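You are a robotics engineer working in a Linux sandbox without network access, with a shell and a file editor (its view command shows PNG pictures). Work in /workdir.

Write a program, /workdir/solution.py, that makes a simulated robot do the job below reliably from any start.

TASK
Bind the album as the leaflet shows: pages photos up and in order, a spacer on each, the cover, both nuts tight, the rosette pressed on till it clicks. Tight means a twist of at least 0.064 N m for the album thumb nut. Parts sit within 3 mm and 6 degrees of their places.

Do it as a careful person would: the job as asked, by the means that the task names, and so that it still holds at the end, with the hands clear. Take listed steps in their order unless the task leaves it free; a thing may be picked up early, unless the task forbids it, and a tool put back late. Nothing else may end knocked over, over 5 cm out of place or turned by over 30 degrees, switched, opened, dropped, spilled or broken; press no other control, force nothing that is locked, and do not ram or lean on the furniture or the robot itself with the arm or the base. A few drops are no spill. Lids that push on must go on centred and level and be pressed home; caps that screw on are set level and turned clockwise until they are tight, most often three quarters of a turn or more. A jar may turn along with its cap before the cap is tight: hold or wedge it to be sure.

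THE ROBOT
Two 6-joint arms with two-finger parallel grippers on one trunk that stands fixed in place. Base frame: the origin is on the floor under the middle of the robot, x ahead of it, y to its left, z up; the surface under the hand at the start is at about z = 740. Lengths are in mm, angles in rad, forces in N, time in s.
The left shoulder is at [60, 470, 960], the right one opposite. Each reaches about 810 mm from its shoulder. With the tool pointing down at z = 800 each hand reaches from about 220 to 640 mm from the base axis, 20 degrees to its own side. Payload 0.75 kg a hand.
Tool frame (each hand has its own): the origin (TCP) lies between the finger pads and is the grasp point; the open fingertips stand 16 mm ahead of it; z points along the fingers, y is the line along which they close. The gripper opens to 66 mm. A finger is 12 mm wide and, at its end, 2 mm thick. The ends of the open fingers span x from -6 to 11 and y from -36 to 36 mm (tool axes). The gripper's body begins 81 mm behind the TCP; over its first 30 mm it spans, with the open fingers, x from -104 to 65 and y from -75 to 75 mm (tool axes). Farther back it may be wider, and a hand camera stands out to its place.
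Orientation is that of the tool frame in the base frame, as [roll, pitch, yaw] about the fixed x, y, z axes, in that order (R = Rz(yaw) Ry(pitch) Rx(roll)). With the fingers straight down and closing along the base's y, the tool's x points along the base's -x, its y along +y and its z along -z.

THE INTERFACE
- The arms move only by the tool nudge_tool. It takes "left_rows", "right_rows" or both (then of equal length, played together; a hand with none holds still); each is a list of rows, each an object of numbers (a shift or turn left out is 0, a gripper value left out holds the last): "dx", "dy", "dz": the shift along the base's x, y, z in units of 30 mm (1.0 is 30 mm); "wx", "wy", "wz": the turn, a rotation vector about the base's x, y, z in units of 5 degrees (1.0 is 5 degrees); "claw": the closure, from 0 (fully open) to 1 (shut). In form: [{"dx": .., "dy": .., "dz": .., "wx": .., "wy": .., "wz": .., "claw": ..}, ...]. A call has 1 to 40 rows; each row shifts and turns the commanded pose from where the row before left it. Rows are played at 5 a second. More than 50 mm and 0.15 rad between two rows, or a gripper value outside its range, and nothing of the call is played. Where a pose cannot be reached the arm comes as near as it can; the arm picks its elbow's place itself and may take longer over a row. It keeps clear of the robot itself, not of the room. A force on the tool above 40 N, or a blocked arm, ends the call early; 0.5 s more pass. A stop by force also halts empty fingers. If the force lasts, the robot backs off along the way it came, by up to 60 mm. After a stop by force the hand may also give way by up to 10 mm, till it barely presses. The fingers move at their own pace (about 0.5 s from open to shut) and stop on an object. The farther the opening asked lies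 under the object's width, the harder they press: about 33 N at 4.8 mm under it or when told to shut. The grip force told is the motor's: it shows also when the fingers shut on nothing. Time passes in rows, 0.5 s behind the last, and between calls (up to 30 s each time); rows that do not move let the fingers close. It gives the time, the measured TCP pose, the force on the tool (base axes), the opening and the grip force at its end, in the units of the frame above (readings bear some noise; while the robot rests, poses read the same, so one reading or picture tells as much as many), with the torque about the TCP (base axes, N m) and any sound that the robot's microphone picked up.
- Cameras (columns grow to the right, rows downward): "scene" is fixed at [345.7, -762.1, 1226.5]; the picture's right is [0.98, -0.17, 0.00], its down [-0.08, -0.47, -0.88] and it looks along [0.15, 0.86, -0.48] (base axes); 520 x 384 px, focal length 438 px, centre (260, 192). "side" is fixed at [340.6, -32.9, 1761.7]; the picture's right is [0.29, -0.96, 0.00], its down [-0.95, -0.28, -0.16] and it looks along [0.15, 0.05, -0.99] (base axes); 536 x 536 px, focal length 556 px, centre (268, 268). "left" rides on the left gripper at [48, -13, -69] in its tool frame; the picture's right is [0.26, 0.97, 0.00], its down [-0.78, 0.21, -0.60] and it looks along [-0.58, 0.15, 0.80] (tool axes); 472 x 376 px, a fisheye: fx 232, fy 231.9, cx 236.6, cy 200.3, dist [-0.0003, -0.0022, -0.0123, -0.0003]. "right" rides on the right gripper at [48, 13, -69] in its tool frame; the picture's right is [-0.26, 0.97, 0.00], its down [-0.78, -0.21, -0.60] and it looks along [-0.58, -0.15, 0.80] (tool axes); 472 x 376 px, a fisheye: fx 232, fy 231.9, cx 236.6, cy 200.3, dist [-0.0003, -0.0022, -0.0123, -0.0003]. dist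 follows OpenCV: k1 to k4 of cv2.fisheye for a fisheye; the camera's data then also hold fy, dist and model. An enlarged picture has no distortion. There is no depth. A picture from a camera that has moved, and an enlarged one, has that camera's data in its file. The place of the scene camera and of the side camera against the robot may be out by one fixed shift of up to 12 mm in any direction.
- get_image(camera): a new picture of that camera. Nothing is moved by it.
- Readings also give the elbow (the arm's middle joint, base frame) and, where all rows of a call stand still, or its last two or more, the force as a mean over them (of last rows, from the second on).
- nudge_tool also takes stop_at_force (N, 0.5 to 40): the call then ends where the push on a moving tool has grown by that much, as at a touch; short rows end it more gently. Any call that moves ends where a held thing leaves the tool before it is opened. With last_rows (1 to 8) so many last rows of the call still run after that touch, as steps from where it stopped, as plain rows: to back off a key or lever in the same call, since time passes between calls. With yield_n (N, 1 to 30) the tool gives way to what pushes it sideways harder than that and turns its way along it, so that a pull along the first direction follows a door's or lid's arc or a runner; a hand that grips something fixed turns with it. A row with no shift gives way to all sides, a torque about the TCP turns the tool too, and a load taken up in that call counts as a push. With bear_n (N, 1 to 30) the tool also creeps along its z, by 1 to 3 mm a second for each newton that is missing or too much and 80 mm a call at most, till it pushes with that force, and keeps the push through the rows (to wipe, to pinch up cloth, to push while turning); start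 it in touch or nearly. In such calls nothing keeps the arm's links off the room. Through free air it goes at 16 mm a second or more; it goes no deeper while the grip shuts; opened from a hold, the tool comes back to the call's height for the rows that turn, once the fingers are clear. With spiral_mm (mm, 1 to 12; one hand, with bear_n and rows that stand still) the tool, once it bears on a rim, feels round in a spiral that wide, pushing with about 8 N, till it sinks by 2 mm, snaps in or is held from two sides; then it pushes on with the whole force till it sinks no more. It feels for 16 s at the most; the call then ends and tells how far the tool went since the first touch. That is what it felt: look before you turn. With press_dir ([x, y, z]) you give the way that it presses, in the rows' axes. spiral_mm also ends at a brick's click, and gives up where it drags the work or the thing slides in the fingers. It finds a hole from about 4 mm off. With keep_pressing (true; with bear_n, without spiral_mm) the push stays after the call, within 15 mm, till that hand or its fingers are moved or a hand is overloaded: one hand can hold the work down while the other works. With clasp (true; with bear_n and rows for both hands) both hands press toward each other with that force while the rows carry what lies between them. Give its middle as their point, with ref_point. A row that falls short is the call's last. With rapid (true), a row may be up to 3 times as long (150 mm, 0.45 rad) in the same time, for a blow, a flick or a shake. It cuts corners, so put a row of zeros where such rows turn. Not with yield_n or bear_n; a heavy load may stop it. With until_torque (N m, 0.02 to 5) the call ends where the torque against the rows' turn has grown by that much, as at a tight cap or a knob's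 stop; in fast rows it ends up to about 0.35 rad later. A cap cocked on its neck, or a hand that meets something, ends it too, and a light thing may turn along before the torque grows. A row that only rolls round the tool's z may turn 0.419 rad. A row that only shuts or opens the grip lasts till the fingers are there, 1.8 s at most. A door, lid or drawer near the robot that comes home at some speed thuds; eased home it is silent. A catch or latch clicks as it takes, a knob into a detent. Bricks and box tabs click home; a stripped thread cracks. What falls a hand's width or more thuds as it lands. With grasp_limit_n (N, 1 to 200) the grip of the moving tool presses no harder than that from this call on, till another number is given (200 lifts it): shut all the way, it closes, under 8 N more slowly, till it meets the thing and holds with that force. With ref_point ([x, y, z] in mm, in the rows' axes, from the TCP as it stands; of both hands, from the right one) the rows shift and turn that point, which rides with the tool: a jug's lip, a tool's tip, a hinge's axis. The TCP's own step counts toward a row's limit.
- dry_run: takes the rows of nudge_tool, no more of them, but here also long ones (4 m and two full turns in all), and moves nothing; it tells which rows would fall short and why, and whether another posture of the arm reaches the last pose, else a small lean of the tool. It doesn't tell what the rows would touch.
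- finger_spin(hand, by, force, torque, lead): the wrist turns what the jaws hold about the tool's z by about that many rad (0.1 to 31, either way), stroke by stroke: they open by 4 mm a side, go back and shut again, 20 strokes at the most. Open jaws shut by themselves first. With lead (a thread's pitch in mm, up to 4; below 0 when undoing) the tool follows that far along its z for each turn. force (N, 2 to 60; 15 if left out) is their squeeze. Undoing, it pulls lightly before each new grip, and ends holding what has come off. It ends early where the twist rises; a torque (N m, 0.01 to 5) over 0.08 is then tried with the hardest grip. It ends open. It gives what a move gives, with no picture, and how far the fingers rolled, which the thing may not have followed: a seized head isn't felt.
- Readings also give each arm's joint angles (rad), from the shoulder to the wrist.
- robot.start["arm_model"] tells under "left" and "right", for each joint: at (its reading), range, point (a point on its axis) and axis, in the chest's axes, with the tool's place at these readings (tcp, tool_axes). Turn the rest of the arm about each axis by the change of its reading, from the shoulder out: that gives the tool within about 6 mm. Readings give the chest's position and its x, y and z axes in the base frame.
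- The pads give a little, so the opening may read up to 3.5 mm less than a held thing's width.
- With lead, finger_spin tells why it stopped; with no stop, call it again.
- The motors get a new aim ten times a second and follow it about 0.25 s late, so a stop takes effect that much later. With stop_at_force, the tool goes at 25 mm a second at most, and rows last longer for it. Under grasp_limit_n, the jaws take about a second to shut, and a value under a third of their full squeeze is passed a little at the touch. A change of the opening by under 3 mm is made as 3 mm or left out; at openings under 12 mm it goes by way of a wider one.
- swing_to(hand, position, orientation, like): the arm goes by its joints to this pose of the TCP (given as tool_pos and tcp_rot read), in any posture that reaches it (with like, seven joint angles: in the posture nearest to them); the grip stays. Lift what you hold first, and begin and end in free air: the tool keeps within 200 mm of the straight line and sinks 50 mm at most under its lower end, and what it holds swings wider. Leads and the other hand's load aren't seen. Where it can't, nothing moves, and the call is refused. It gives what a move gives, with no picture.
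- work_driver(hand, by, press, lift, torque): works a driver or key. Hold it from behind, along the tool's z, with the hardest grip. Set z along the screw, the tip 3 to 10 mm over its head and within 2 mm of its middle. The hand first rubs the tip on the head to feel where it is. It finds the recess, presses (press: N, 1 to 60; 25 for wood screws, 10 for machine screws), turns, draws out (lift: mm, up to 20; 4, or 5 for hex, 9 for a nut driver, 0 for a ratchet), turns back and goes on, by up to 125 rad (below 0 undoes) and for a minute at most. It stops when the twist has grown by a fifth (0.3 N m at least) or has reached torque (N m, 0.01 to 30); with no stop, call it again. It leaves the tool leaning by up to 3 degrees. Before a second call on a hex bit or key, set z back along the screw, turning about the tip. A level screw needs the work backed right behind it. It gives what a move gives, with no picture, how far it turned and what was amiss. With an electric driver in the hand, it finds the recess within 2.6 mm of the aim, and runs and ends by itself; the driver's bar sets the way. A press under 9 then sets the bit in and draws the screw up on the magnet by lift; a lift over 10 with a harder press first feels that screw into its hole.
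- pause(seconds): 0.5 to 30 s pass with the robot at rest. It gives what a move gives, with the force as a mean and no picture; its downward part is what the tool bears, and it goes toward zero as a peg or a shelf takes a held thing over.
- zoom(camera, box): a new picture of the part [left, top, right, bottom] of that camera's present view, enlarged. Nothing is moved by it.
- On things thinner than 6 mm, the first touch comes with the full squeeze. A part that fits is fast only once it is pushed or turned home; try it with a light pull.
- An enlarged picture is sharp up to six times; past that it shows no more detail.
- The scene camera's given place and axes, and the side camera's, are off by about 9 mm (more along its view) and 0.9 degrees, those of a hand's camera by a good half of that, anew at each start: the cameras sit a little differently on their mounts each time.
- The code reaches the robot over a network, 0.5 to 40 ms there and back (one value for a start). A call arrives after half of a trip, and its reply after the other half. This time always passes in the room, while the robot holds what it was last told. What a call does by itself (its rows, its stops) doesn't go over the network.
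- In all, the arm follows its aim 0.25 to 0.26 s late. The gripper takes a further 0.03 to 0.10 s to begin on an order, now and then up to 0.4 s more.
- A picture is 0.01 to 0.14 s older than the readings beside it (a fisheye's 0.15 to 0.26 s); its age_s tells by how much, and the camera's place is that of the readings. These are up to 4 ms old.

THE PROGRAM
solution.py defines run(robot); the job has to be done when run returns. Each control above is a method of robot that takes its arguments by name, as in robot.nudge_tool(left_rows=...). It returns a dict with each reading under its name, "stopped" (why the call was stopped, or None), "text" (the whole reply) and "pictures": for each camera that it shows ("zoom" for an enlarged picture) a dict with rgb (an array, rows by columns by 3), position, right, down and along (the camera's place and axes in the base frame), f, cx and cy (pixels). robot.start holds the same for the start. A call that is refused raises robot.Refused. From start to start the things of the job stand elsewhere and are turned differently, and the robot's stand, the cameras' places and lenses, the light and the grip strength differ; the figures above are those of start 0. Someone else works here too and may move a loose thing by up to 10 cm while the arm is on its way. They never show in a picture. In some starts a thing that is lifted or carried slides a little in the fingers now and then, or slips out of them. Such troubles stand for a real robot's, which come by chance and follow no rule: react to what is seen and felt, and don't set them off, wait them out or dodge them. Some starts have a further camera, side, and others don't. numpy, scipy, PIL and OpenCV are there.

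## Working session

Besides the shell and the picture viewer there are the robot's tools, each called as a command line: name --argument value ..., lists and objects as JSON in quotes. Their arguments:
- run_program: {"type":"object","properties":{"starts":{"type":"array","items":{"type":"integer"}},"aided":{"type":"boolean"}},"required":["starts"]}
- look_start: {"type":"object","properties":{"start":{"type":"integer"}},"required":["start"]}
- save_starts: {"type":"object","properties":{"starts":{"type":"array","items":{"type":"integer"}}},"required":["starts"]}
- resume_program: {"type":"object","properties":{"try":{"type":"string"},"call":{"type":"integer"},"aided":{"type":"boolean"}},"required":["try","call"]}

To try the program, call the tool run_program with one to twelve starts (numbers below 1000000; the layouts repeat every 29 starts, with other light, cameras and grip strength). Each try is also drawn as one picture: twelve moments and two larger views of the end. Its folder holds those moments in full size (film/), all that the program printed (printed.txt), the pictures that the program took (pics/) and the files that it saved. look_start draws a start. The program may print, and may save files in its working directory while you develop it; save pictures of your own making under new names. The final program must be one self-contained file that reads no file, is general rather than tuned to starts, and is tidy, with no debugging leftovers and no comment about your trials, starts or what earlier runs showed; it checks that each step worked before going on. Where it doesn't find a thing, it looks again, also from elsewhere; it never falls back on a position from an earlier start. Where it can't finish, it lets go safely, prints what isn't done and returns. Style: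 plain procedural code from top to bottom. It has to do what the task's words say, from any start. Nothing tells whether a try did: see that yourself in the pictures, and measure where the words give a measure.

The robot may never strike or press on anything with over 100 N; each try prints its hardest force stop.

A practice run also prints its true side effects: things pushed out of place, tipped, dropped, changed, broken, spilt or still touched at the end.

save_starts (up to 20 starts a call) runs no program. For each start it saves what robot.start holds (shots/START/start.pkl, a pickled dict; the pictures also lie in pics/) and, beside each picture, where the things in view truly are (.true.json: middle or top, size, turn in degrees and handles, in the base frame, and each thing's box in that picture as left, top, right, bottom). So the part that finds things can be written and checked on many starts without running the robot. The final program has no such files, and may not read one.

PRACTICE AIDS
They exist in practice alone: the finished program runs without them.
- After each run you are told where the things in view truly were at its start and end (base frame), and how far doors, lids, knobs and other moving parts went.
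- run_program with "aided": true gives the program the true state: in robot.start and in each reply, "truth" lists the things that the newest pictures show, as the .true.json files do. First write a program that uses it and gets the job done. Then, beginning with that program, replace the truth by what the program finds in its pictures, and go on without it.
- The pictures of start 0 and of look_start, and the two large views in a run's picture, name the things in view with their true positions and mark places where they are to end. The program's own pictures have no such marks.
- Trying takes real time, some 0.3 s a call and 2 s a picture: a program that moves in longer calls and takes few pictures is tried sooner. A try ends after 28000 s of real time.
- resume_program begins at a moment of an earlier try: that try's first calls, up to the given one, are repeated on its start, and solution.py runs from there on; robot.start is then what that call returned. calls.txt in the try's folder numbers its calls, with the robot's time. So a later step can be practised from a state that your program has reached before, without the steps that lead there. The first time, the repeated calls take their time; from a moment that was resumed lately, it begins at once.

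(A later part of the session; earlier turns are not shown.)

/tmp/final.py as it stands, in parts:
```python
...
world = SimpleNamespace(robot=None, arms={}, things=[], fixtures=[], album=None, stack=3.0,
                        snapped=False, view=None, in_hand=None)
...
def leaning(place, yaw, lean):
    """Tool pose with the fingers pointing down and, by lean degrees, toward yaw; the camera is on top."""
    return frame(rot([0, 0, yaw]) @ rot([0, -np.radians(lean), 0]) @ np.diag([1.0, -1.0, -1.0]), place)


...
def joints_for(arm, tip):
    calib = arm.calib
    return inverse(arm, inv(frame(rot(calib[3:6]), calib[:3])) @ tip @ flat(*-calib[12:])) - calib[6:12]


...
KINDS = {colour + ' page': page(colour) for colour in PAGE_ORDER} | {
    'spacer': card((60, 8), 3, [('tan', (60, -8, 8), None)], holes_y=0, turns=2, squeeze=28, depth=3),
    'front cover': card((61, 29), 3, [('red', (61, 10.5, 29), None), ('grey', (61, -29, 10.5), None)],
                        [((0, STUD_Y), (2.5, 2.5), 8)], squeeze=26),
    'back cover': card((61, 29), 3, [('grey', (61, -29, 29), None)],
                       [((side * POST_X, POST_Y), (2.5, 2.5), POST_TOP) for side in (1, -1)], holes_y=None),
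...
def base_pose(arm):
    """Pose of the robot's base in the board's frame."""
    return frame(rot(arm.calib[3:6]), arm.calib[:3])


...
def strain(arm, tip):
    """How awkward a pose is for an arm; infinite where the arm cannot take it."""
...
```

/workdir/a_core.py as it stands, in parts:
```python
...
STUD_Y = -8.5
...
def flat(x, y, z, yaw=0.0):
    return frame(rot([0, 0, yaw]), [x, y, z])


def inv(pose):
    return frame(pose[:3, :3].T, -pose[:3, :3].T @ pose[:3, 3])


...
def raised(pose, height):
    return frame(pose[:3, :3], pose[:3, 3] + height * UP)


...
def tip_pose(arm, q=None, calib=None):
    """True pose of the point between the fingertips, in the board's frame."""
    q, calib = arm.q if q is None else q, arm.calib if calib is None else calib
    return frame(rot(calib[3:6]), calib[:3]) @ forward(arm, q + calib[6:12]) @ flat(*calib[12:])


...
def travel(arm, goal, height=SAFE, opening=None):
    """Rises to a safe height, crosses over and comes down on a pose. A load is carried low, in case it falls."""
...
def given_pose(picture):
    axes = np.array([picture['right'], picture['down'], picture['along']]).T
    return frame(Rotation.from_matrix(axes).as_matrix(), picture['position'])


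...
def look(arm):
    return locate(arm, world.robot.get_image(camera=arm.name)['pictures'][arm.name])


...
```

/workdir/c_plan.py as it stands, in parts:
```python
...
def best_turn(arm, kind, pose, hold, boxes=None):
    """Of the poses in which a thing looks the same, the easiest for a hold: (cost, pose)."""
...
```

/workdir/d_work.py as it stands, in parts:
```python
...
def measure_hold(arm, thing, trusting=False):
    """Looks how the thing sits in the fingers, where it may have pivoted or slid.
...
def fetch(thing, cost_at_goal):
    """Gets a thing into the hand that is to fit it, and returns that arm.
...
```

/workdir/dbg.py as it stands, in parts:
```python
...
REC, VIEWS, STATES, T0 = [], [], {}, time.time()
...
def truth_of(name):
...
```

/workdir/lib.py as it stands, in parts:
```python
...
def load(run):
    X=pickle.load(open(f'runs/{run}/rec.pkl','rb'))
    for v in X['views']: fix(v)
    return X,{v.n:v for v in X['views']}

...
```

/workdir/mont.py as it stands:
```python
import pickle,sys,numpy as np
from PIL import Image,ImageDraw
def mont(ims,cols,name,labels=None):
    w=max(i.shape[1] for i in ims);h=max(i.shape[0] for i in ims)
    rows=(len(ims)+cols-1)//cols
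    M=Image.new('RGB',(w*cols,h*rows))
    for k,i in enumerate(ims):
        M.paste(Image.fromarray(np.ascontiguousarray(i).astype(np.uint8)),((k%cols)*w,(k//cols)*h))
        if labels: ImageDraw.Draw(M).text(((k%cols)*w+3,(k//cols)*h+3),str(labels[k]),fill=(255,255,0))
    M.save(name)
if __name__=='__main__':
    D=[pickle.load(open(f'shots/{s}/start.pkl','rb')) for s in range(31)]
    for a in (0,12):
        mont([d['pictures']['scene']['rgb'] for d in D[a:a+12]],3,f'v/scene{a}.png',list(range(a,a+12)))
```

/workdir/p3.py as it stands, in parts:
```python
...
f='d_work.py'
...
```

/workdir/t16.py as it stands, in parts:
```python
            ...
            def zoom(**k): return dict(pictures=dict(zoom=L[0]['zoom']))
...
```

```bash
cd /workdir && sed -n 715,740p runs/045_start209/calls.txt | cut -c1-420; cat e7.py; cat build.sh; cat dbg.py; ls runs | grep -E "start(6|35|64)$"
```

```text
715 1896.0 s nudge_tool
716 1899.7 s nudge_tool
717 1903.3 s nudge_tool
718 1903.3 s get_image
719 1912.1 s nudge_tool
720 1912.9 s swing_to
721 1919.2 s nudge_tool
722 1920.0 s swing_to
723 1920.0 s get_image
724 1921.4 s nudge_tool
725 1923.8 s nudge_tool
726 1925.9 s nudge_tool
727 1928.9 s nudge_tool
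728 1930.6 s nudge_tool
729 1937.8 s nudge_tool
730 1938.6 s swing_to
731 1938.6 s get_image
732 1948.7 s nudge_tool
733 1956.0 s nudge_tool
734 1956.8 s swing_to
735 1957.7 s nudge_tool


def assemble():
    for thing, side in zip(world.things[12:], (1, -1, 0)):
        post, stud = post_place(side), world.album @ flat(0, STUD_Y, 31)
        cost = (lambda arm, hold: 2 * stroke_yaws(arm, post, hold.lean)[0]) if side else (lambda arm, hold: best_turn(arm, thing.kind, stud, hold)[0])
        arm = fetch(thing, cost)
        travel(arm, raised(tip_pose(arm), 25))
        print('FETCHED', thing.name, arm.name, measure_hold(arm, thing), truth_of(thing.name))
        put_back(arm, thing)
#!/bin/bash
cat "$@" dbg.py > solution.py; python3 -m py_compile solution.py


DROPS, NEAR = globals().get('DROPS', {}), globals().get('NEAR', 0.8)
import sys, pickle, time, traceback, copy, os
np.set_printoptions(suppress=True, linewidth=200, precision=2)
K = np.array([1, 1, 1, 1000, 1000, 1000])
REC, VIEWS, STATES, T0 = [], [], {}, time.time()


class Proxy:
    def __init__(s, robot):
        s.r = robot; s.start = robot.start; s.Refused = robot.Refused; s.n = 0

    def __getattr__(s, k):
        f = getattr(s.r, k)
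        def g(**kw):
            r = f(**kw); s.n += 1
            REC.append((k, kw, r if k in ('get_image', 'zoom') else {a: b for a, b in r.items() if a != 'pictures'}))
            t = r.get('text', '')
            extra = [l for l in t.split('\n') if l and not l.startswith(('left_', 'right_', 'chest', 'clock', 'left joints', 'right joints', 'truth'))]
            extra = [l for l in extra if not l.startswith('stops so far')]
            if extra and k not in ('get_image', 'zoom'):
                print('   [call %d %s] %s' % (s.n, k, ' | '.join(extra)[:300]))
            return r
        return g


def checkpoint(tag):
    d = {k: v for k, v in vars(world).items() if k not in ('robot', 'view')}
    STATES[world.robot.n] = pickle.dumps(d)
    print('CHECKPOINT', tag, 'call', world.robot.n, 'real', round(time.time() - T0))


def _wrap(name):
    f = globals()[name]
    def g(*a, **kw):
        r = f(*a, **kw); checkpoint(name + ' ' + getattr(a[0], 'name', '') if a else name); return r
    globals()[name] = g


for _n in ('prepare', 'stack_up', 'screw_on', 'press_on'):
    if _n in globals(): _wrap(_n)
_locate, _refine = locate, refine
def locate(arm, picture):
    v = _locate(arm, picture); v.n = world.robot.n; v.arm = arm.name; v.fits = []; w = copy.copy(v); w.rgb = None; w.opening = arm.opening; w.mount = arm.mount; VIEWS.append(w); return v
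def refine(view, kind, pose, *a, **kw):
    r = _refine(view, kind, pose, *a, **kw)
    if hasattr(view, 'fits'): view.fits.append((([n for n in KINDS if KINDS[n] is kind] + ['fallen'])[0], pose, a, r[:3]))
    return r


_follow, RNG, DROPPED = follow, np.random.default_rng(), {}
def follow(arm, postures, free=True, **kw):
    f1, f2 = sys._getframe(1).f_code.co_name, sys._getframe(2).f_code.co_name
    if DROPS and arm.held is not None and len(postures) > 10 and f1 == 'travel' and f2 != 'lay_flat' and DROPPED.get(id(world.in_hand), 0) < 1 and RNG.random() < DROPS.get(world.in_hand.name.split()[-1], 0) * (1 if f2 != 'put_down' else 0.2):
        DROPPED[id(world.in_hand)] = 1
        end = tip_pose(arm, postures[-1])[:2, 3]
        far = np.array([np.linalg.norm(tip_pose(arm, q)[:2, 3] - end) for q in postures])
        at = RNG.uniform(-10, 75) if RNG.random() < NEAR else RNG.uniform(0, far[0])
        cut = max(int(np.argmax(far <= max(at, 0.5))), 4)
        last = postures[cut]
        if far[cut] < at < far[cut - 1]: last = last + (postures[cut - 1] - last) * (at - far[cut]) / (far[cut - 1] - far[cut])
        _follow(arm, postures[:cut] + [last], free=False)
        print('  INJECTED DROP', world.in_hand.name, 'stack', world.stack, (inv(world.album) @ tip_pose(arm) @ arm.held)[:3, 3].round())
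        grip(arm, min(arm.opening + 12, 66)); note(world.robot.pause(seconds=0.5)); r = grip(arm, 0, 20); arm.sure = False
        return r
    return _follow(arm, postures, free=free, **kw)


def truth_of(name):
    T = next((r['truth'] for _, _, r in REC[::-1] if r.get('truth')), [])
    c = -base_pose(world.arms['left'])[:3, 3]
    for t in T:
        if 'board' in t['name']: c = np.array(t['centre'])
    T = [t for t in T if all(w in t['name'] for w in name.split())]
    if name == 'spacer': T = [t for t in T if t['tilt'] > 1 or abs(t['centre'][1] - c[1]) < 140 and np.linalg.norm((np.array(t['centre']) - c)[:2] - (-55, 20)) > 2.5]
    return ' '.join('T %s y%d t%d |' % ((np.array(t['centre']) - c).round().astype(int), t['yaw'] + 90, t['tilt']) for t in T)


_run = run
def run(robot):
    t0 = time.time()
    p = Proxy(robot)
    try:
        if 'RESUME' in globals():
            vars(world).update(pickle.loads(pickle.load(open('/workdir/runs/%s/states.pkl' % RESUME[0], 'rb'))[RESUME[3] if len(RESUME) > 3 else RESUME[1]]))
            world.robot = p; p.n = RESUME[1]
            for t in world.things: t.kind = KINDS[t.name]
            if len(RESUME) > 3:
                note(robot.start)
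                for a in world.arms.values(): a.sure = False; a.aim = a.q - hang(a, a.q)[0]
            globals()[RESUME[2]]()
        else:
            _run(p)
    except Exception:
        print(traceback.format_exc()[-900:])
    print('calls', p.n, 'real', round(time.time() - t0), time.strftime('%H:%M', time.gmtime(t0)), time.strftime('%H:%M'), '\n' + '.' * 1500)
    pickle.dump(dict(start=robot.start, rec=REC, views=VIEWS), open('rec.pkl', 'wb'))
    pickle.dump(STATES, open('states.pkl', 'wb'))


def nut_truth(r):
    t = [t for t in r.get('truth', []) if ('nut' in t['name'] or 'rosette' in t['name']) and t['centre'][2] > 770]
    c = [t for t in r.get('truth', []) if 'back cover' in t['name']]
    return ' '.join('%s %d %d |' % (np.array(t['centre'], int), t['yaw'], t['tilt']) for t in t + c)
015_start6
032_start6
033_start6
034_start35
036_start6
037_start6
```

```bash
cd /workdir && for r in 032_start6 033_start6 034_start35 036_start6 037_start6; do echo == $r; grep -n -i -E "rosette" runs/$r/printed.txt | cut -c1-260 | tail -14; done; cat b_see.py | sed -n 1,110p
```

```text
== 032_start6
21:  found rosette 0.51 0.49 [  28.2 -130.7   -0.2] 0.0 False
24:  found rosette 0.5 0.51 [  31.8 -134.3   -0.8] -0.0 False
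26:  found rosette 0.58 1.0 [ 165.9 -241.2   -0. ] 0.0 False
90:Not done: spacer, cream page, spacer, green page, spacer, pink page, spacer, blue page, spacer, front cover, nut, nut, rosette
== 033_start6
21:  found rosette 0.58 1.0 [ 166.6 -240.9   -0.5] 0.0 False
345:  plan rosette inf right (0, 0, 0) 0.0 None
346:Stopped: the rosette is out of reach
347:Not done: rosette
== 034_start35
22:  found rosette False 1.0 [ 166.4 -241.3    0.3] [0. 2.]
138:Not done: spacer, cream page, spacer, green page, spacer, pink page, spacer, blue page, spacer, front cover, nut, nut, rosette
== 036_start6
19:  found rosette False 1.0 [  29.1 -139.6   -0.3] [  28.8 -139.6    0. ] [-0.  1.] T [ 169 -240    4] y-12 t16 |
269:Not done: nut, nut, rosette
== 037_start6
19:  found rosette False 0.94 [  30.2 -139.6   -1. ] [  29.3 -139.5    0. ] [-0.  1.] T [ 169 -240    4] y-12 t16 |
308:Not done: nut, nut, rosette


# ---------------------------------------------------------- finding things

COLOURS = {'red': (190, 46, 58), 'cream': (214, 197, 160), 'green': (102, 135, 87), 'pink': (222, 150, 152),
           'blue': (62, 86, 130), 'tan': (200, 162, 110), 'grey': (62, 56, 50)}


def circle(x, y, z, radius, count):
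    angles = np.linspace(0, 2 * np.pi, count, endpoint=False)
    out = np.stack([np.cos(angles), np.sin(angles), 0 * angles], -1)
    return [x, y, z] + radius * out, np.cross(UP, out)


def card(half, thick, zones, bumps=(), holes_y=20, turns=1, squeeze=20, depth=5.5):
    """A flat part: x runs along it, y toward its spine, z up from its underside.

    Zones are (colour, extent, extent of the photos in it); bumps are (middle, half sizes, top)."""
    x, y = half
    lines = segments(*[((-s * (x - 4), -s * y, thick), (s * (x - 4), -s * y, thick), 4) for s in (1, -1)],
                     *[((s * x, -s * (y - 2), thick), (s * x, s * (y - 2), thick), 2) for s in (1, -1)])
    holes = [circle(side * POST_X, holes_y, thick, 2.9, 10) for side in (1, -1) if holes_y is not None]
    return SimpleNamespace(half=np.array(half, float), thick=thick, blocks=[((0, 0), half, thick), *bumps], round=False,
                           zones=zones, edges=[np.concatenate(part) for part in zip(lines, *holes)], slack=1,
                           holes_y=holes_y, turns=turns, squeeze=squeeze, depths=(depth, 0),
                           offsets=(0, -12, -24, -34, 12, 24, 34))


def disc(radius, height, colour, slack, depth, *rims):
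    """A round part, with rims as (radius, height)."""
    half = np.array([radius, radius], float)
    return SimpleNamespace(half=half, thick=rims[0][1], blocks=[((0, 0), half, height)], round=True,
                           zones=[(colour, (radius, -radius, radius), None)], slack=slack,
                           edges=[np.concatenate(part) for part in zip(*(circle(0, 0, z, r, 40) for r, z in rims))],
                           holes_y=None, turns=48, squeeze=15, depths=(depth,),
                           offsets=(0, -0.33 * radius, -0.6 * radius))


def page(colour):
    return card((60, 28), 2, [(colour, (60, -28, 28), (46, -21.5, 7))], [((0, -7.25), (46, 14.25), 5)])


KINDS = {colour + ' page': page(colour) for colour in PAGE_ORDER} | {
    'spacer': card((60, 8), 3, [('tan', (60, -8, 8), None)], holes_y=0, turns=2, squeeze=28, depth=3),
    'front cover': card((61, 29), 3, [('red', (61, 10.5, 29), None), ('grey', (61, -29, 10.5), None)],
                        [((0, STUD_Y), (2.5, 2.5), 8)], squeeze=26),
    'back cover': card((61, 29), 3, [('grey', (61, -29, 29), None)],
                       [((side * POST_X, POST_Y), (2.5, 2.5), POST_TOP) for side in (1, -1)], holes_y=None),
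    'nut': disc(9, 11.5, 'brass', 1, -2.5, (8.3, 11.5)),
    'rosette': disc(15, 12, 'red', 1.8, -1.5, (14.7, 6), (5.3, 10.5))}
FALLEN_NUT = SimpleNamespace(half=np.array([6.0, 9.0]), thick=18, blocks=[((0, 0), (6, 9), 18)], round=False,
                             holes_y=None, turns=1, squeeze=15, depths=(-2,), offsets=(0,))
ON_EDGE = frame(rot([1.45, 0, 0]), [0, 1.5, 8])


def underside(kind):
    """Points all over the underside of a kind of thing."""
    return np.mgrid[-1:1:41j, -1:1:15j, 0:1].reshape(3, -1).T * np.r_[kind.half, 0]


def lowest_corner(kind, pose):
    points = apply(pose, underside(kind))
    return points[points[:, 2].argmin()]


def ground_under(place):
    return 0.0 if (abs(place[:2]) < BOARD_HALF).all() else TABLE


def likeness(view, rgb, colour, on_board=np.False_):
    """How much each pixel looks like a colour, in light or in shade. On the board, glare counts as brass."""
    if colour == 'brass':
        red, green, blue = np.moveaxis(rgb, -1, 0)
        yellow = np.clip(((2 * green - red - blue) / (green + 40) - 0.08) / 0.08, 0, 1) * (red > 0.97 * green)
        glare = (green > 0.95 * red) & (green > 190) | (green > 0.96 * view.white[1])
        return np.maximum(yellow, on_board & glare)
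    ratio = np.log((np.maximum(rgb, 0) + 3) / np.add(COLOURS[colour], 3))
    level = ratio.mean(-1)
    hue = np.linalg.norm(ratio - level[..., None], axis=-1) / (0.33 if colour in ('red', 'blue') else 0.17)
    own = np.exp(-hue ** 4) * (level > (-0.95 if colour == 'cream' else -1.4)) * (level < 0.5)
    if colour == 'tan':
        level = np.nan_to_num(level, nan=-3)
        own *= ~on_board | (level - ndimage.grey_opening(level, 13) > 0.22)
    return own


def stencil(kind, zone, yaw):
    """Weights that add up a colour inside a zone of a part and take off that around it."""
    reach = (np.hypot(*kind.half) + 8) // PIXEL * PIXEL
    u, v = np.mgrid[-reach:reach + 1:PIXEL, -reach:reach + 1:PIXEL]
    x, y = u * np.cos(yaw) + v * np.sin(yaw), v * np.cos(yaw) - u * np.sin(yaw)

    def outside(half, low, high):
        return np.hypot(x, y) - half if kind.round else np.maximum(abs(x) - half, np.maximum(low - y, y - high))

    distance = outside(*zone[1])
    if zone[2]:
        distance = np.maximum(distance, -outside(*zone[2]))
    inner, outer = np.clip(-distance / PIXEL, 0, 1), np.clip(distance / PIXEL, 0, 1) * (distance < 8)
    return (inner / inner.sum() - 1.4 * outer / outer.sum()).astype(np.float32)


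def search(view, kind, plane, reach, any_turn=True):
    """Poses near plane, and level with it, at which a view shows a kind of thing: (score, pose), best first."""
    span = (reach + np.hypot(*kind.half) + 8) // PIXEL * PIXEL
    u, v = np.mgrid[-span:span + 1:PIXEL, -span:span + 1:PIXEL]
    points = np.stack([u, v, 0 * u + kind.thick], -1)
    rgb = sample(cv2.GaussianBlur(view.rgb, (5, 5), 1), view.picture, view.board @ plane, points)
    place, unseen = apply(plane, points), np.isnan(rgb[..., 0])
    on_board = (abs(place[..., :2]) < BOARD_HALF + 3).all(-1) & (place[..., 2] < 16)
```

```bash
cd /workdir && cat lib.py; cat e9.py; cat e10.py; ls runs/037_start6 runs/033_start6; cat p1.py
```

```text
import pickle,time,sys
exec(open('/workdir/a_core.py').read()+open('/workdir/b_see.py').read()+open('/workdir/c_plan.py').read())
from mont import mont
np.set_printoptions(suppress=True,linewidth=200,precision=2)
K=np.array([1,1,1,1000,1000,1000])
def rect(v,pose,hx,hy,res=.25):
    xs=np.arange(hx,-hx-1e-6,-res);ys=np.arange(hy,-hy-1e-6,-res)
    P=np.stack(np.broadcast_arrays(xs[:,None],ys[None,:],0.),-1)
    return np.nan_to_num(sample(v.rgb,v.picture,v.board@pose,P)).clip(0,255).astype(np.uint8)
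def draw(v,kind,pose,res=.25,m=12):
    z=kind.edges[0][0,2];hx,hy=kind.half+m
    I=rect(v,pose@flat(0,0,z),hx,hy,res)
    cam=inv(v.board@pose)[:3,3]
    for p in kind.edges[0]:
        p=cam+(p-cam)*(z-cam[2])/(p[2]-cam[2]);I[int(round((hx-p[0])/res)),int(round((hy-p[1])/res))]=(0,255,255)
    return I
def old(run):
    X=pickle.load(open(f'runs/{run}/rec.pkl','rb'))['extra'];g={}
    for e in X:
        v=e[2]
        if not hasattr(v,'locked'): continue
        raw=v.picture['rgb'].astype(np.float32)
        g.setdefault(e[1],np.nansum(v.rgb,(0,1))/raw.sum((0,1)))
        v.rgb=without_fingers(SimpleNamespace(opening=v.opening,mount=inv(v.tip)@inv(v.board)),v.picture,raw*g[e[1]])
    return [e for e in X if hasattr(e[2],'locked')]
def load(run):
    X=pickle.load(open(f'runs/{run}/rec.pkl','rb'))
    for v in X['views']: fix(v)
    return X,{v.n:v for v in X['views']}

def fix(v):
    if v.rgb is None: v.rgb=without_fingers(v,v.picture,v.picture['rgb'].astype(np.float32)*v.white/255)
    v.rgb=v.rgb.astype(np.float32)
    if not hasattr(v,'white'):
        raw=v.picture['rgb'].astype(np.float32);ok=np.isfinite(v.rgb[...,0])&(raw.min(2)>30)
        v.white=255*np.median(v.rgb[ok]/raw[ok],0)
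    return v


RESUME = ('041_start3', 354, 'trial')
_lower = lower_onto
OFFSETS = [(0, -2.6), (-4.5, 0.5)]
def lower_onto(arm, thing, goal, depth):
    off = OFFSETS.pop(0) if OFFSETS and thing.name == 'nut' else (0, 0)
    r = _lower(arm, thing, flat(*off, 0) @ goal, depth)
    print('  OFFSET', off, nut_truth(REC[-1][2]))
    return r
def is_tight(job):
    return job.turns > 0.7
def trial():
    screw_on(world.things[12], 1)
    screw_on(world.things[13], -1)
    withdraw()


RESUME = ('041_start28', 379, 'trial', 353)
def trial():
    thing, arm = world.things[11], world.arms['left']
    world.in_hand = thing
    world.arms['right'].parked = True; arm.parked = False
    look_for(arm, thing)
    inspect_album(thing)
    stack_up(thing)
    withdraw()
runs/033_start6:
calls.txt
film.png
printed.txt
solution.py
states.pkl

runs/037_start6:
calls.txt
film
film.png
pics
printed.txt
rec.pkl
solution.py
states.pkl
import re
def sub(f, old, new):
    s=open(f).read()
    assert s.count(old)==1,(f,s.count(old),old[:60])
    open(f,'w').write(s.replace(old,new))
def swap(f,name,new):
    s=open(f).read()
    m=re.search(r'^def %s\(.*?(?=^\n\n(?:def |# ---|@|[A-Z_]+ ?[,=])|\Z)'%name,s,re.S|re.M)
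    assert m,name
    open(f,'w').write(s[:m.start()]+new.lstrip('\n')+s[m.end():])
```

```bash
cd /workdir && cat > t120.py <<'E'
from lib import *
S=pickle.load(open('runs/037_start6/states.pkl','rb')); print(list(S))
vars(world).update(pickle.loads(S[list(S)[-1]]))
for t in world.things: t.kind=KINDS[t.name]
arm=world.arms['right']
print(base_pose(arm), arm.calib, arm.limits)
kind=KINDS['rosette']
for x in (165,169,174,179,184,190):
  print('x',x)
  for lean in (31,36,39,42,44,47,50,54):
    row=[]
    for yaw in np.radians(np.arange(-15,61,7.5)):
        tip=leaning([x+1,-240,3],yaw,lean)
        q=joints_for(arm,tip); room=np.minimum(q-arm.limits[:,0],arm.limits[:,1]-q)
        row.append('%5.1f(%.2f %.2f)'%(strain(arm,tip),room[1],room[2]))
    print(lean,' '.join(row))
E
python3 t120.py
```

```text
[44, 66, 102, 124, 161, 183, 220, 241, 278, 299, 335, 381]
[[   1.      0.01    0.   -562.09]
 [  -0.01    1.     -0.    -50.44]
 [  -0.      0.      1.   -749.87]
 [   0.      0.      0.      1.  ]] [-562.09  -50.44 -749.87    0.      0.     -0.01   -0.     -0.     -0.01    0.02   -0.02   -0.01    1.01   -0.     15.04] [[-3.05  3.05]
 [-1.82  1.22]
 [ 0.03  3.11]
 [-3.05  3.05]
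 [-1.83  2.2 ]
 [-3.05  3.05]]
x 165
31   inf(-0.19 0.17)   inf(-0.19 0.17)   inf(-0.19 0.17)   inf(-0.19 0.17)   inf(-0.19 0.17)   inf(-0.19 0.17)   inf(-0.19 0.17)   inf(-0.19 0.17)   inf(-0.19 0.17)   inf(-0.19 0.17)   inf(-0.19 0.17)
36   inf(-0.21 0.17)   inf(-0.21 0.17)   inf(-0.21 0.17)   inf(-0.21 0.17)   inf(-0.11 0.38)   inf(-0.09 0.42)   inf(-0.10 0.39)   inf(-0.21 0.17)   inf(-0.21 0.17)   inf(-0.21 0.17)   inf(-0.21 0.17)
39   inf(-0.22 0.17)   inf(-0.22 0.17)   inf(-0.19 0.24)   inf(-0.07 0.48)   inf(-0.03 0.56)   inf(-0.02 0.59)   inf(-0.03 0.57)   inf(-0.07 0.49)   inf(-0.17 0.28)   inf(-0.22 0.17)   inf(-0.22 0.17)
42   inf(-0.23 0.17)   inf(-0.24 0.17)   inf(-0.08 0.48)   inf(-0.02 0.61)   inf(0.01 0.68)   inf(0.02 0.70)   inf(0.01 0.68)   inf(-0.02 0.62)   inf(-0.08 0.50)   inf(-0.24 0.17)   inf(-0.23 0.17)
44   inf(-0.24 0.17)   inf(-0.19 0.29)   inf(-0.05 0.56)   inf(0.00 0.68)   4.3(0.03 0.74)   inf(0.04 0.76)   5.2(0.04 0.74)   inf(0.01 0.69)   inf(-0.05 0.58)   inf(-0.17 0.33)   inf(-0.24 0.17)
47   inf(-0.26 0.17)   inf(-0.11 0.46)   inf(-0.02 0.66)   4.6(0.03 0.76)   3.2(0.06 0.82)   inf(0.07 0.84)   4.2(0.06 0.82)   5.4(0.03 0.77)   inf(-0.02 0.67)   inf(-0.10 0.48)   inf(-0.26 0.17)
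50   inf(-0.27 0.17)   inf(-0.08 0.56)   inf(-0.00 0.73)   3.7(0.05 0.82)   2.9(0.07 0.88)   inf(0.08 0.90)   4.0(0.07 0.88)   4.6(0.05 0.83)   inf(0.00 0.74)   inf(-0.07 0.57)   inf(-0.27 0.17)
54   inf(-0.23 0.30)   inf(-0.06 0.64)   inf(0.01 0.80)   3.2(0.06 0.89)   3.9(0.08 0.95)   inf(0.09 0.96)   5.1(0.08 0.95)   4.2(0.06 0.90)   inf(0.02 0.81)   inf(-0.05 0.66)   inf(-0.20 0.36)
x 169
31   inf(-0.19 0.17)   inf(-0.19 0.17)   inf(-0.19 0.17)   inf(-0.19 0.17)   inf(-0.19 0.17)   inf(-0.19 0.17)   inf(-0.19 0.17)   inf(-0.19 0.17)   inf(-0.19 0.17)   inf(-0.19 0.17)   inf(-0.19 0.17)
36   inf(-0.21 0.17)   inf(-0.21 0.17)   inf(-0.21 0.17)   inf(-0.21 0.17)   inf(-0.21 0.17)   inf(-0.15 0.29)   inf(-0.21 0.17)   inf(-0.21 0.17)   inf(-0.21 0.17)   inf(-0.21 0.17)   inf(-0.21 0.17)
39   inf(-0.22 0.17)   inf(-0.22 0.17)   inf(-0.22 0.17)   inf(-0.11 0.39)   inf(-0.06 0.50)   inf(-0.05 0.53)   inf(-0.06 0.50)   inf(-0.11 0.40)   inf(-0.22 0.17)   inf(-0.22 0.17)   inf(-0.22 0.17)
42   inf(-0.23 0.17)   inf(-0.24 0.17)   inf(-0.13 0.40)   inf(-0.05 0.56)   inf(-0.01 0.63)   inf(0.00 0.65)   inf(-0.01 0.63)   inf(-0.04 0.56)   inf(-0.12 0.41)   inf(-0.24 0.17)   inf(-0.23 0.17)
44   inf(-0.24 0.17)   inf(-0.24 0.17)   inf(-0.08 0.50)   inf(-0.02 0.63)   inf(0.01 0.70)   inf(0.02 0.72)   inf(0.01 0.70)   inf(-0.02 0.63)   inf(-0.08 0.51)   inf(-0.24 0.17)   inf(-0.24 0.17)
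47   inf(-0.26 0.17)   inf(-0.16 0.37)   inf(-0.05 0.61)   inf(0.01 0.72)   4.1(0.04 0.78)   inf(0.05 0.80)   5.1(0.04 0.78)   inf(0.01 0.72)   inf(-0.04 0.61)   inf(-0.15 0.39)   inf(-0.26 0.17)
50   inf(-0.27 0.17)   inf(-0.11 0.49)   inf(-0.02 0.68)   4.7(0.03 0.79)   3.5(0.05 0.84)   inf(0.06 0.86)   4.5(0.06 0.85)   5.6(0.03 0.79)   inf(-0.02 0.69)   inf(-0.11 0.51)   inf(-0.27 0.17)
54   inf(-0.29 0.17)   inf(-0.09 0.59)   inf(-0.01 0.76)   4.0(0.04 0.86)   4.3(0.07 0.91)   inf(0.07 0.93)   5.4(0.07 0.92)   4.9(0.04 0.86)   inf(-0.00 0.77)   inf(-0.08 0.60)   inf(-0.29 0.17)
x 174
31   inf(-0.19 0.17)   inf(-0.19 0.17)   inf(-0.19 0.17)   inf(-0.19 0.17)   inf(-0.19 0.17)   inf(-0.19 0.17)   inf(-0.19 0.17)   inf(-0.19 0.17)   inf(-0.19 0.17)   inf(-0.19 0.17)   inf(-0.19 0.17)
36   inf(-0.21 0.17)   inf(-0.21 0.17)   inf(-0.21 0.17)   inf(-0.21 0.17)   inf(-0.21 0.17)   inf(-0.21 0.17)   inf(-0.21 0.17)   inf(-0.21 0.17)   inf(-0.21 0.17)   inf(-0.21 0.17)   inf(-0.21 0.17)
39   inf(-0.22 0.17)   inf(-0.22 0.17)   inf(-0.22 0.17)   inf(-0.22 0.17)   inf(-0.12 0.39)   inf(-0.10 0.43)   inf(-0.12 0.39)   inf(-0.22 0.17)   inf(-0.22 0.17)   inf(-0.22 0.17)   inf(-0.22 0.17)
42   inf(-0.23 0.17)   inf(-0.23 0.17)   inf(-0.24 0.17)   inf(-0.09 0.47)   inf(-0.05 0.56)   inf(-0.03 0.58)   inf(-0.05 0.56)   inf(-0.09 0.47)   inf(-0.24 0.17)   inf(-0.23 0.17)   inf(-0.23 0.17)
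44   inf(-0.24 0.17)   inf(-0.24 0.17)   inf(-0.13 0.39)   inf(-0.05 0.56)   inf(-0.02 0.64)   inf(-0.01 0.66)   inf(-0.02 0.64)   inf(-0.05 0.56)   inf(-0.13 0.39)   inf(-0.24 0.17)   inf(-0.24 0.17)
47   inf(-0.26 0.17)   inf(-0.26 0.17)   inf(-0.08 0.53)   inf(-0.02 0.66)   inf(0.01 0.73)   inf(0.02 0.75)   inf(0.01 0.73)   inf(-0.02 0.66)   inf(-0.08 0.53)   inf(-0.26 0.17)   inf(-0.26 0.17)
50   inf(-0.27 0.17)   inf(-0.16 0.39)   inf(-0.05 0.62)   inf(0.00 0.74)   4.5(0.03 0.80)   inf(0.04 0.82)   5.5(0.03 0.80)   inf(0.00 0.74)   inf(-0.05 0.62)   inf(-0.16 0.39)   inf(-0.27 0.17)
54   inf(-0.29 0.17)   inf(-0.12 0.52)   inf(-0.03 0.71)   inf(0.02 0.81)   5.0(0.05 0.87)   inf(0.06 0.89)   6.0(0.05 0.87)   inf(0.02 0.82)   inf(-0.03 0.71)   inf(-0.12 0.52)   inf(-0.29 0.17)
x 179
31   inf(-0.19 0.17)   inf(-0.19 0.17)   inf(-0.19 0.17)   inf(-0.19 0.17)   inf(-0.19 0.17)   inf(-0.19 0.17)   inf(-0.19 0.17)   inf(-0.19 0.17)   inf(-0.19 0.17)   inf(-0.19 0.17)   inf(-0.19 0.17)
36   inf(-0.21 0.17)   inf(-0.21 0.17)   inf(-0.21 0.17)   inf(-0.21 0.17)   inf(-0.21 0.17)   inf(-0.21 0.17)   inf(-0.21 0.17)   inf(-0.21 0.17)   inf(-0.21 0.17)   inf(-0.21 0.17)   inf(-0.21 0.17)
39   inf(-0.22 0.17)   inf(-0.22 0.17)   inf(-0.22 0.17)   inf(-0.22 0.17)   inf(-0.22 0.17)   inf(-0.19 0.24)   inf(-0.22 0.17)   inf(-0.22 0.17)   inf(-0.22 0.17)   inf(-0.22 0.17)   inf(-0.22 0.17)
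42   inf(-0.23 0.17)   inf(-0.23 0.17)   inf(-0.24 0.17)   inf(-0.15 0.35)   inf(-0.09 0.47)   inf(-0.07 0.50)   inf(-0.09 0.47)   inf(-0.15 0.34)   inf(-0.24 0.17)   inf(-0.23 0.17)   inf(-0.23 0.17)
44   inf(-0.24 0.17)   inf(-0.24 0.17)   inf(-0.24 0.17)   inf(-0.09 0.48)   inf(-0.05 0.57)   inf(-0.04 0.59)   inf(-0.05 0.56)   inf(-0.10 0.47)   inf(-0.24 0.17)   inf(-0.24 0.17)   inf(-0.24 0.17)
47   inf(-0.26 0.17)   inf(-0.26 0.17)   inf(-0.13 0.44)   inf(-0.05 0.60)   inf(-0.01 0.67)   inf(-0.00 0.69)   inf(-0.02 0.67)   inf(-0.05 0.59)   inf(-0.13 0.43)   inf(-0.26 0.17)   inf(-0.25 0.17)
50   inf(-0.27 0.17)   inf(-0.27 0.17)   inf(-0.08 0.55)   inf(-0.02 0.68)   inf(0.01 0.75)   inf(0.02 0.77)   inf(0.01 0.75)   inf(-0.02 0.68)   inf(-0.09 0.55)   inf(-0.27 0.17)   inf(-0.27 0.17)
54   inf(-0.29 0.17)   inf(-0.17 0.43)   inf(-0.06 0.65)   inf(-0.00 0.77)   5.8(0.03 0.83)   inf(0.03 0.85)   6.7(0.03 0.83)   inf(-0.00 0.76)   inf(-0.06 0.65)   inf(-0.17 0.41)   inf(-0.29 0.17)
x 184
31   inf(-0.19 0.17)   inf(-0.19 0.17)   inf(-0.19 0.17)   inf(-0.19 0.17)   inf(-0.19 0.17)   inf(-0.19 0.17)   inf(-0.19 0.17)   inf(-0.19 0.17)   inf(-0.19 0.17)   inf(-0.19 0.17)   inf(-0.19 0.17)
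36   inf(-0.21 0.17)   inf(-0.21 0.17)   inf(-0.21 0.17)   inf(-0.21 0.17)   inf(-0.21 0.17)   inf(-0.21 0.17)   inf(-0.21 0.17)   inf(-0.21 0.17)   inf(-0.21 0.17)   inf(-0.21 0.17)   inf(-0.21 0.17)
39   inf(-0.22 0.17)   inf(-0.22 0.17)   inf(-0.22 0.17)   inf(-0.22 0.17)   inf(-0.22 0.17)   inf(-0.22 0.17)   inf(-0.22 0.17)   inf(-0.22 0.17)   inf(-0.22 0.17)   inf(-0.22 0.17)   inf(-0.22 0.17)
42   inf(-0.23 0.17)   inf(-0.23 0.17)   inf(-0.24 0.17)   inf(-0.24 0.17)   inf(-0.15 0.34)   inf(-0.13 0.39)   inf(-0.15 0.34)   inf(-0.24 0.17)   inf(-0.23 0.17)   inf(-0.23 0.17)   inf(-0.23 0.17)
44   inf(-0.24 0.17)   inf(-0.24 0.17)   inf(-0.24 0.17)   inf(-0.15 0.36)   inf(-0.09 0.48)   inf(-0.08 0.51)   inf(-0.10 0.47)   inf(-0.16 0.34)   inf(-0.24 0.17)   inf(-0.24 0.17)   inf(-0.24 0.17)
47   inf(-0.25 0.17)   inf(-0.26 0.17)   inf(-0.20 0.29)   inf(-0.09 0.52)   inf(-0.05 0.60)   inf(-0.03 0.63)   inf(-0.05 0.60)   inf(-0.09 0.51)   inf(-0.22 0.24)   inf(-0.26 0.17)   inf(-0.25 0.17)
50   inf(-0.27 0.17)   inf(-0.27 0.17)   inf(-0.13 0.47)   inf(-0.05 0.62)   inf(-0.02 0.69)   inf(-0.01 0.71)   inf(-0.02 0.69)   inf(-0.06 0.61)   inf(-0.13 0.45)   inf(-0.27 0.17)   inf(-0.27 0.17)
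54   inf(-0.29 0.17)   inf(-0.24 0.27)   inf(-0.09 0.59)   inf(-0.03 0.72)   inf(0.00 0.78)   inf(0.01 0.80)   inf(0.00 0.78)   inf(-0.03 0.71)   inf(-0.09 0.58)   inf(-0.29 0.17)   inf(-0.29 0.17)
x 190
31   inf(-0.19 0.17)   inf(-0.19 0.17)   inf(-0.19 0.17)   inf(-0.19 0.17)   inf(-0.19 0.17)   inf(-0.19 0.17)   inf(-0.19 0.17)   inf(-0.19 0.17)   inf(-0.19 0.17)   inf(-0.19 0.17)   inf(-0.19 0.17)
36   inf(-0.21 0.17)   inf(-0.21 0.17)   inf(-0.21 0.17)   inf(-0.21 0.17)   inf(-0.21 0.17)   inf(-0.21 0.17)   inf(-0.21 0.17)   inf(-0.21 0.17)   inf(-0.21 0.17)   inf(-0.21 0.17)   inf(-0.21 0.17)
39   inf(-0.22 0.17)   inf(-0.22 0.17)   inf(-0.22 0.17)   inf(-0.22 0.17)   inf(-0.22 0.17)   inf(-0.22 0.17)   inf(-0.22 0.17)   inf(-0.22 0.17)   inf(-0.22 0.17)   inf(-0.22 0.17)   inf(-0.22 0.17)
42   inf(-0.23 0.17)   inf(-0.23 0.17)   inf(-0.23 0.17)   inf(-0.24 0.17)   inf(-0.24 0.17)   inf(-0.24 0.17)   inf(-0.24 0.17)   inf(-0.24 0.17)   inf(-0.23 0.17)   inf(-0.23 0.17)   inf(-0.23 0.17)
44   inf(-0.24 0.17)   inf(-0.24 0.17)   inf(-0.24 0.17)   inf(-0.24 0.17)   inf(-0.17 0.32)   inf(-0.14 0.37)   inf(-0.18 0.30)   inf(-0.24 0.17)   inf(-0.24 0.17)   inf(-0.24 0.17)   inf(-0.24 0.17)
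47   inf(-0.25 0.17)   inf(-0.26 0.17)   inf(-0.26 0.17)   inf(-0.15 0.40)   inf(-0.09 0.51)   inf(-0.08 0.54)   inf(-0.10 0.50)   inf(-0.16 0.37)   inf(-0.26 0.17)   inf(-0.26 0.17)   inf(-0.25 0.17)
50   inf(-0.27 0.17)   inf(-0.27 0.17)   inf(-0.20 0.31)   inf(-0.09 0.53)   inf(-0.05 0.62)   inf(-0.04 0.64)   inf(-0.06 0.61)   inf(-0.10 0.52)   inf(-0.25 0.22)   inf(-0.27 0.17)   inf(-0.27 0.17)
54   inf(-0.29 0.17)   inf(-0.29 0.17)   inf(-0.13 0.50)   inf(-0.06 0.65)   inf(-0.03 0.72)   inf(-0.02 0.74)   inf(-0.03 0.71)   inf(-0.07 0.63)   inf(-0.15 0.47)   inf(-0.29 0.17)   inf(-0.29 0.17)
```

View /workdir/runs/045_start209/film.png

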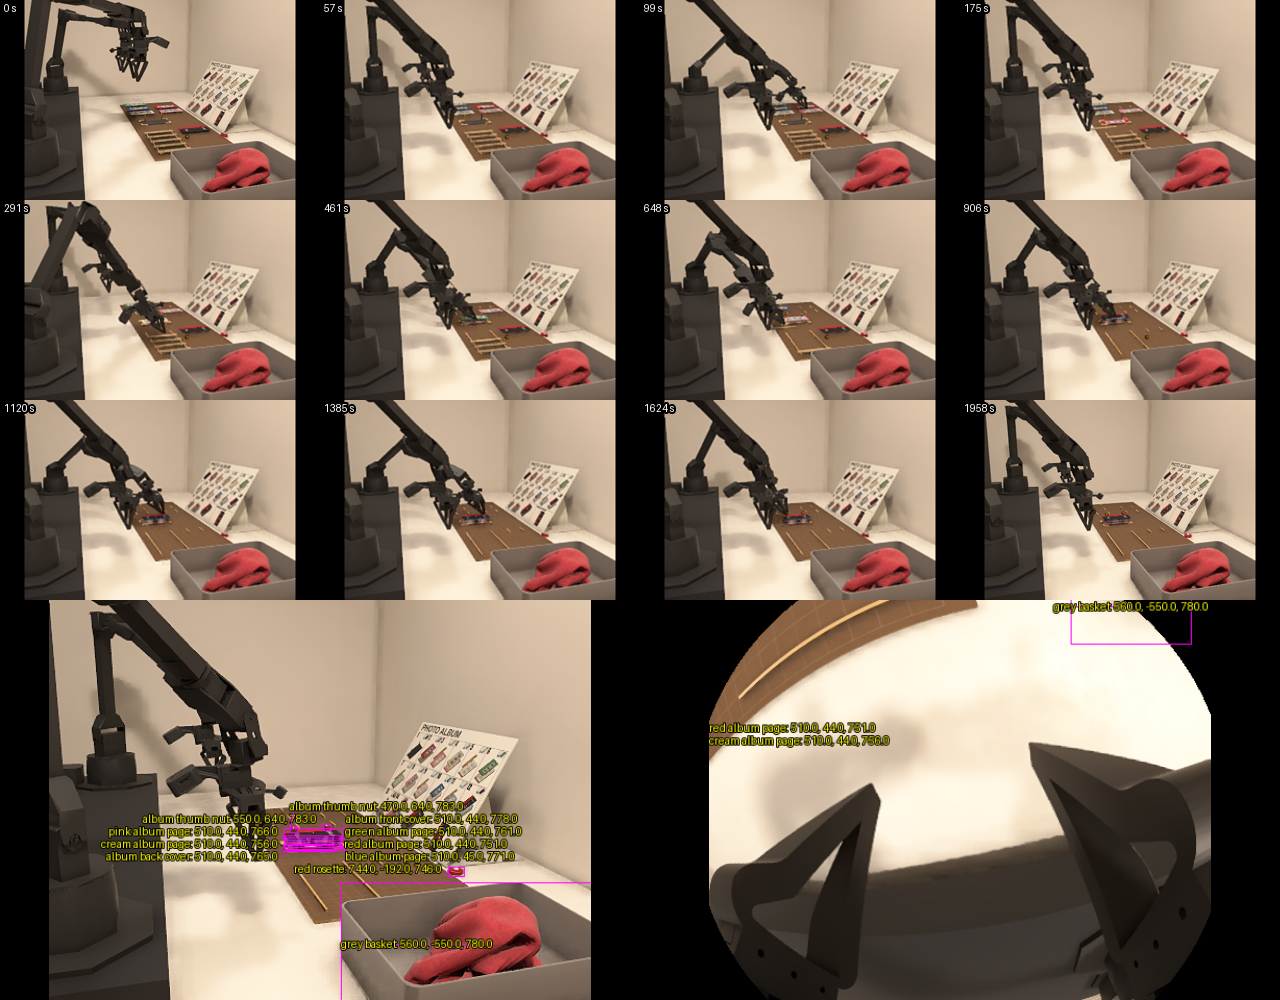

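```bash
cd /workdir && cat > e11.py <<'E'


_grip = grip
def grip(arm, opening, limit=200):
    if opening == 0 and limit == 15:
        print('  before grip', tip_pose(arm)[:3, 3].round(1), (arm.limits[:, 1] - arm.q).round(3), REC[-1][2][arm.name + '_force'])
        look(arm)
        s = world.robot.start['pictures']['scene']
        p = (inv(given_pose(s)) @ inv(base_pose(arm)) @ tip_pose(arm) @ flat(-30, 0, -60))[:3, 3]
        u, v = s['cx'] + s['f'] * p[0] / p[2], s['cy'] + s['f'] * p[1] / p[2]
        world.robot.zoom(camera='scene', box=[int(u - 70), int(v - 50), int(u + 70), int(v + 55)])
        print('  truth', truth_of('rosette'))
    r = _grip(arm, opening, limit)
    if opening == 0 and limit == 15:
        look(arm)
        print('  truth', truth_of('rosette'))
    return r


def assemble():
    thing, stud = world.things[14], world.album @ flat(0, STUD_Y, 31)
    arm = fetch(thing, lambda arm, hold: best_turn(arm, thing.kind, stud, hold)[0])
    travel(arm, raised(tip_pose(arm), 25))
    print('FETCHED', thing.name, arm.name, measure_hold(arm, thing), truth_of(thing.name))
E
./build.sh a_core.py b_see.py c_plan.py d_work.py e11.py
```

```text
(no output)
```

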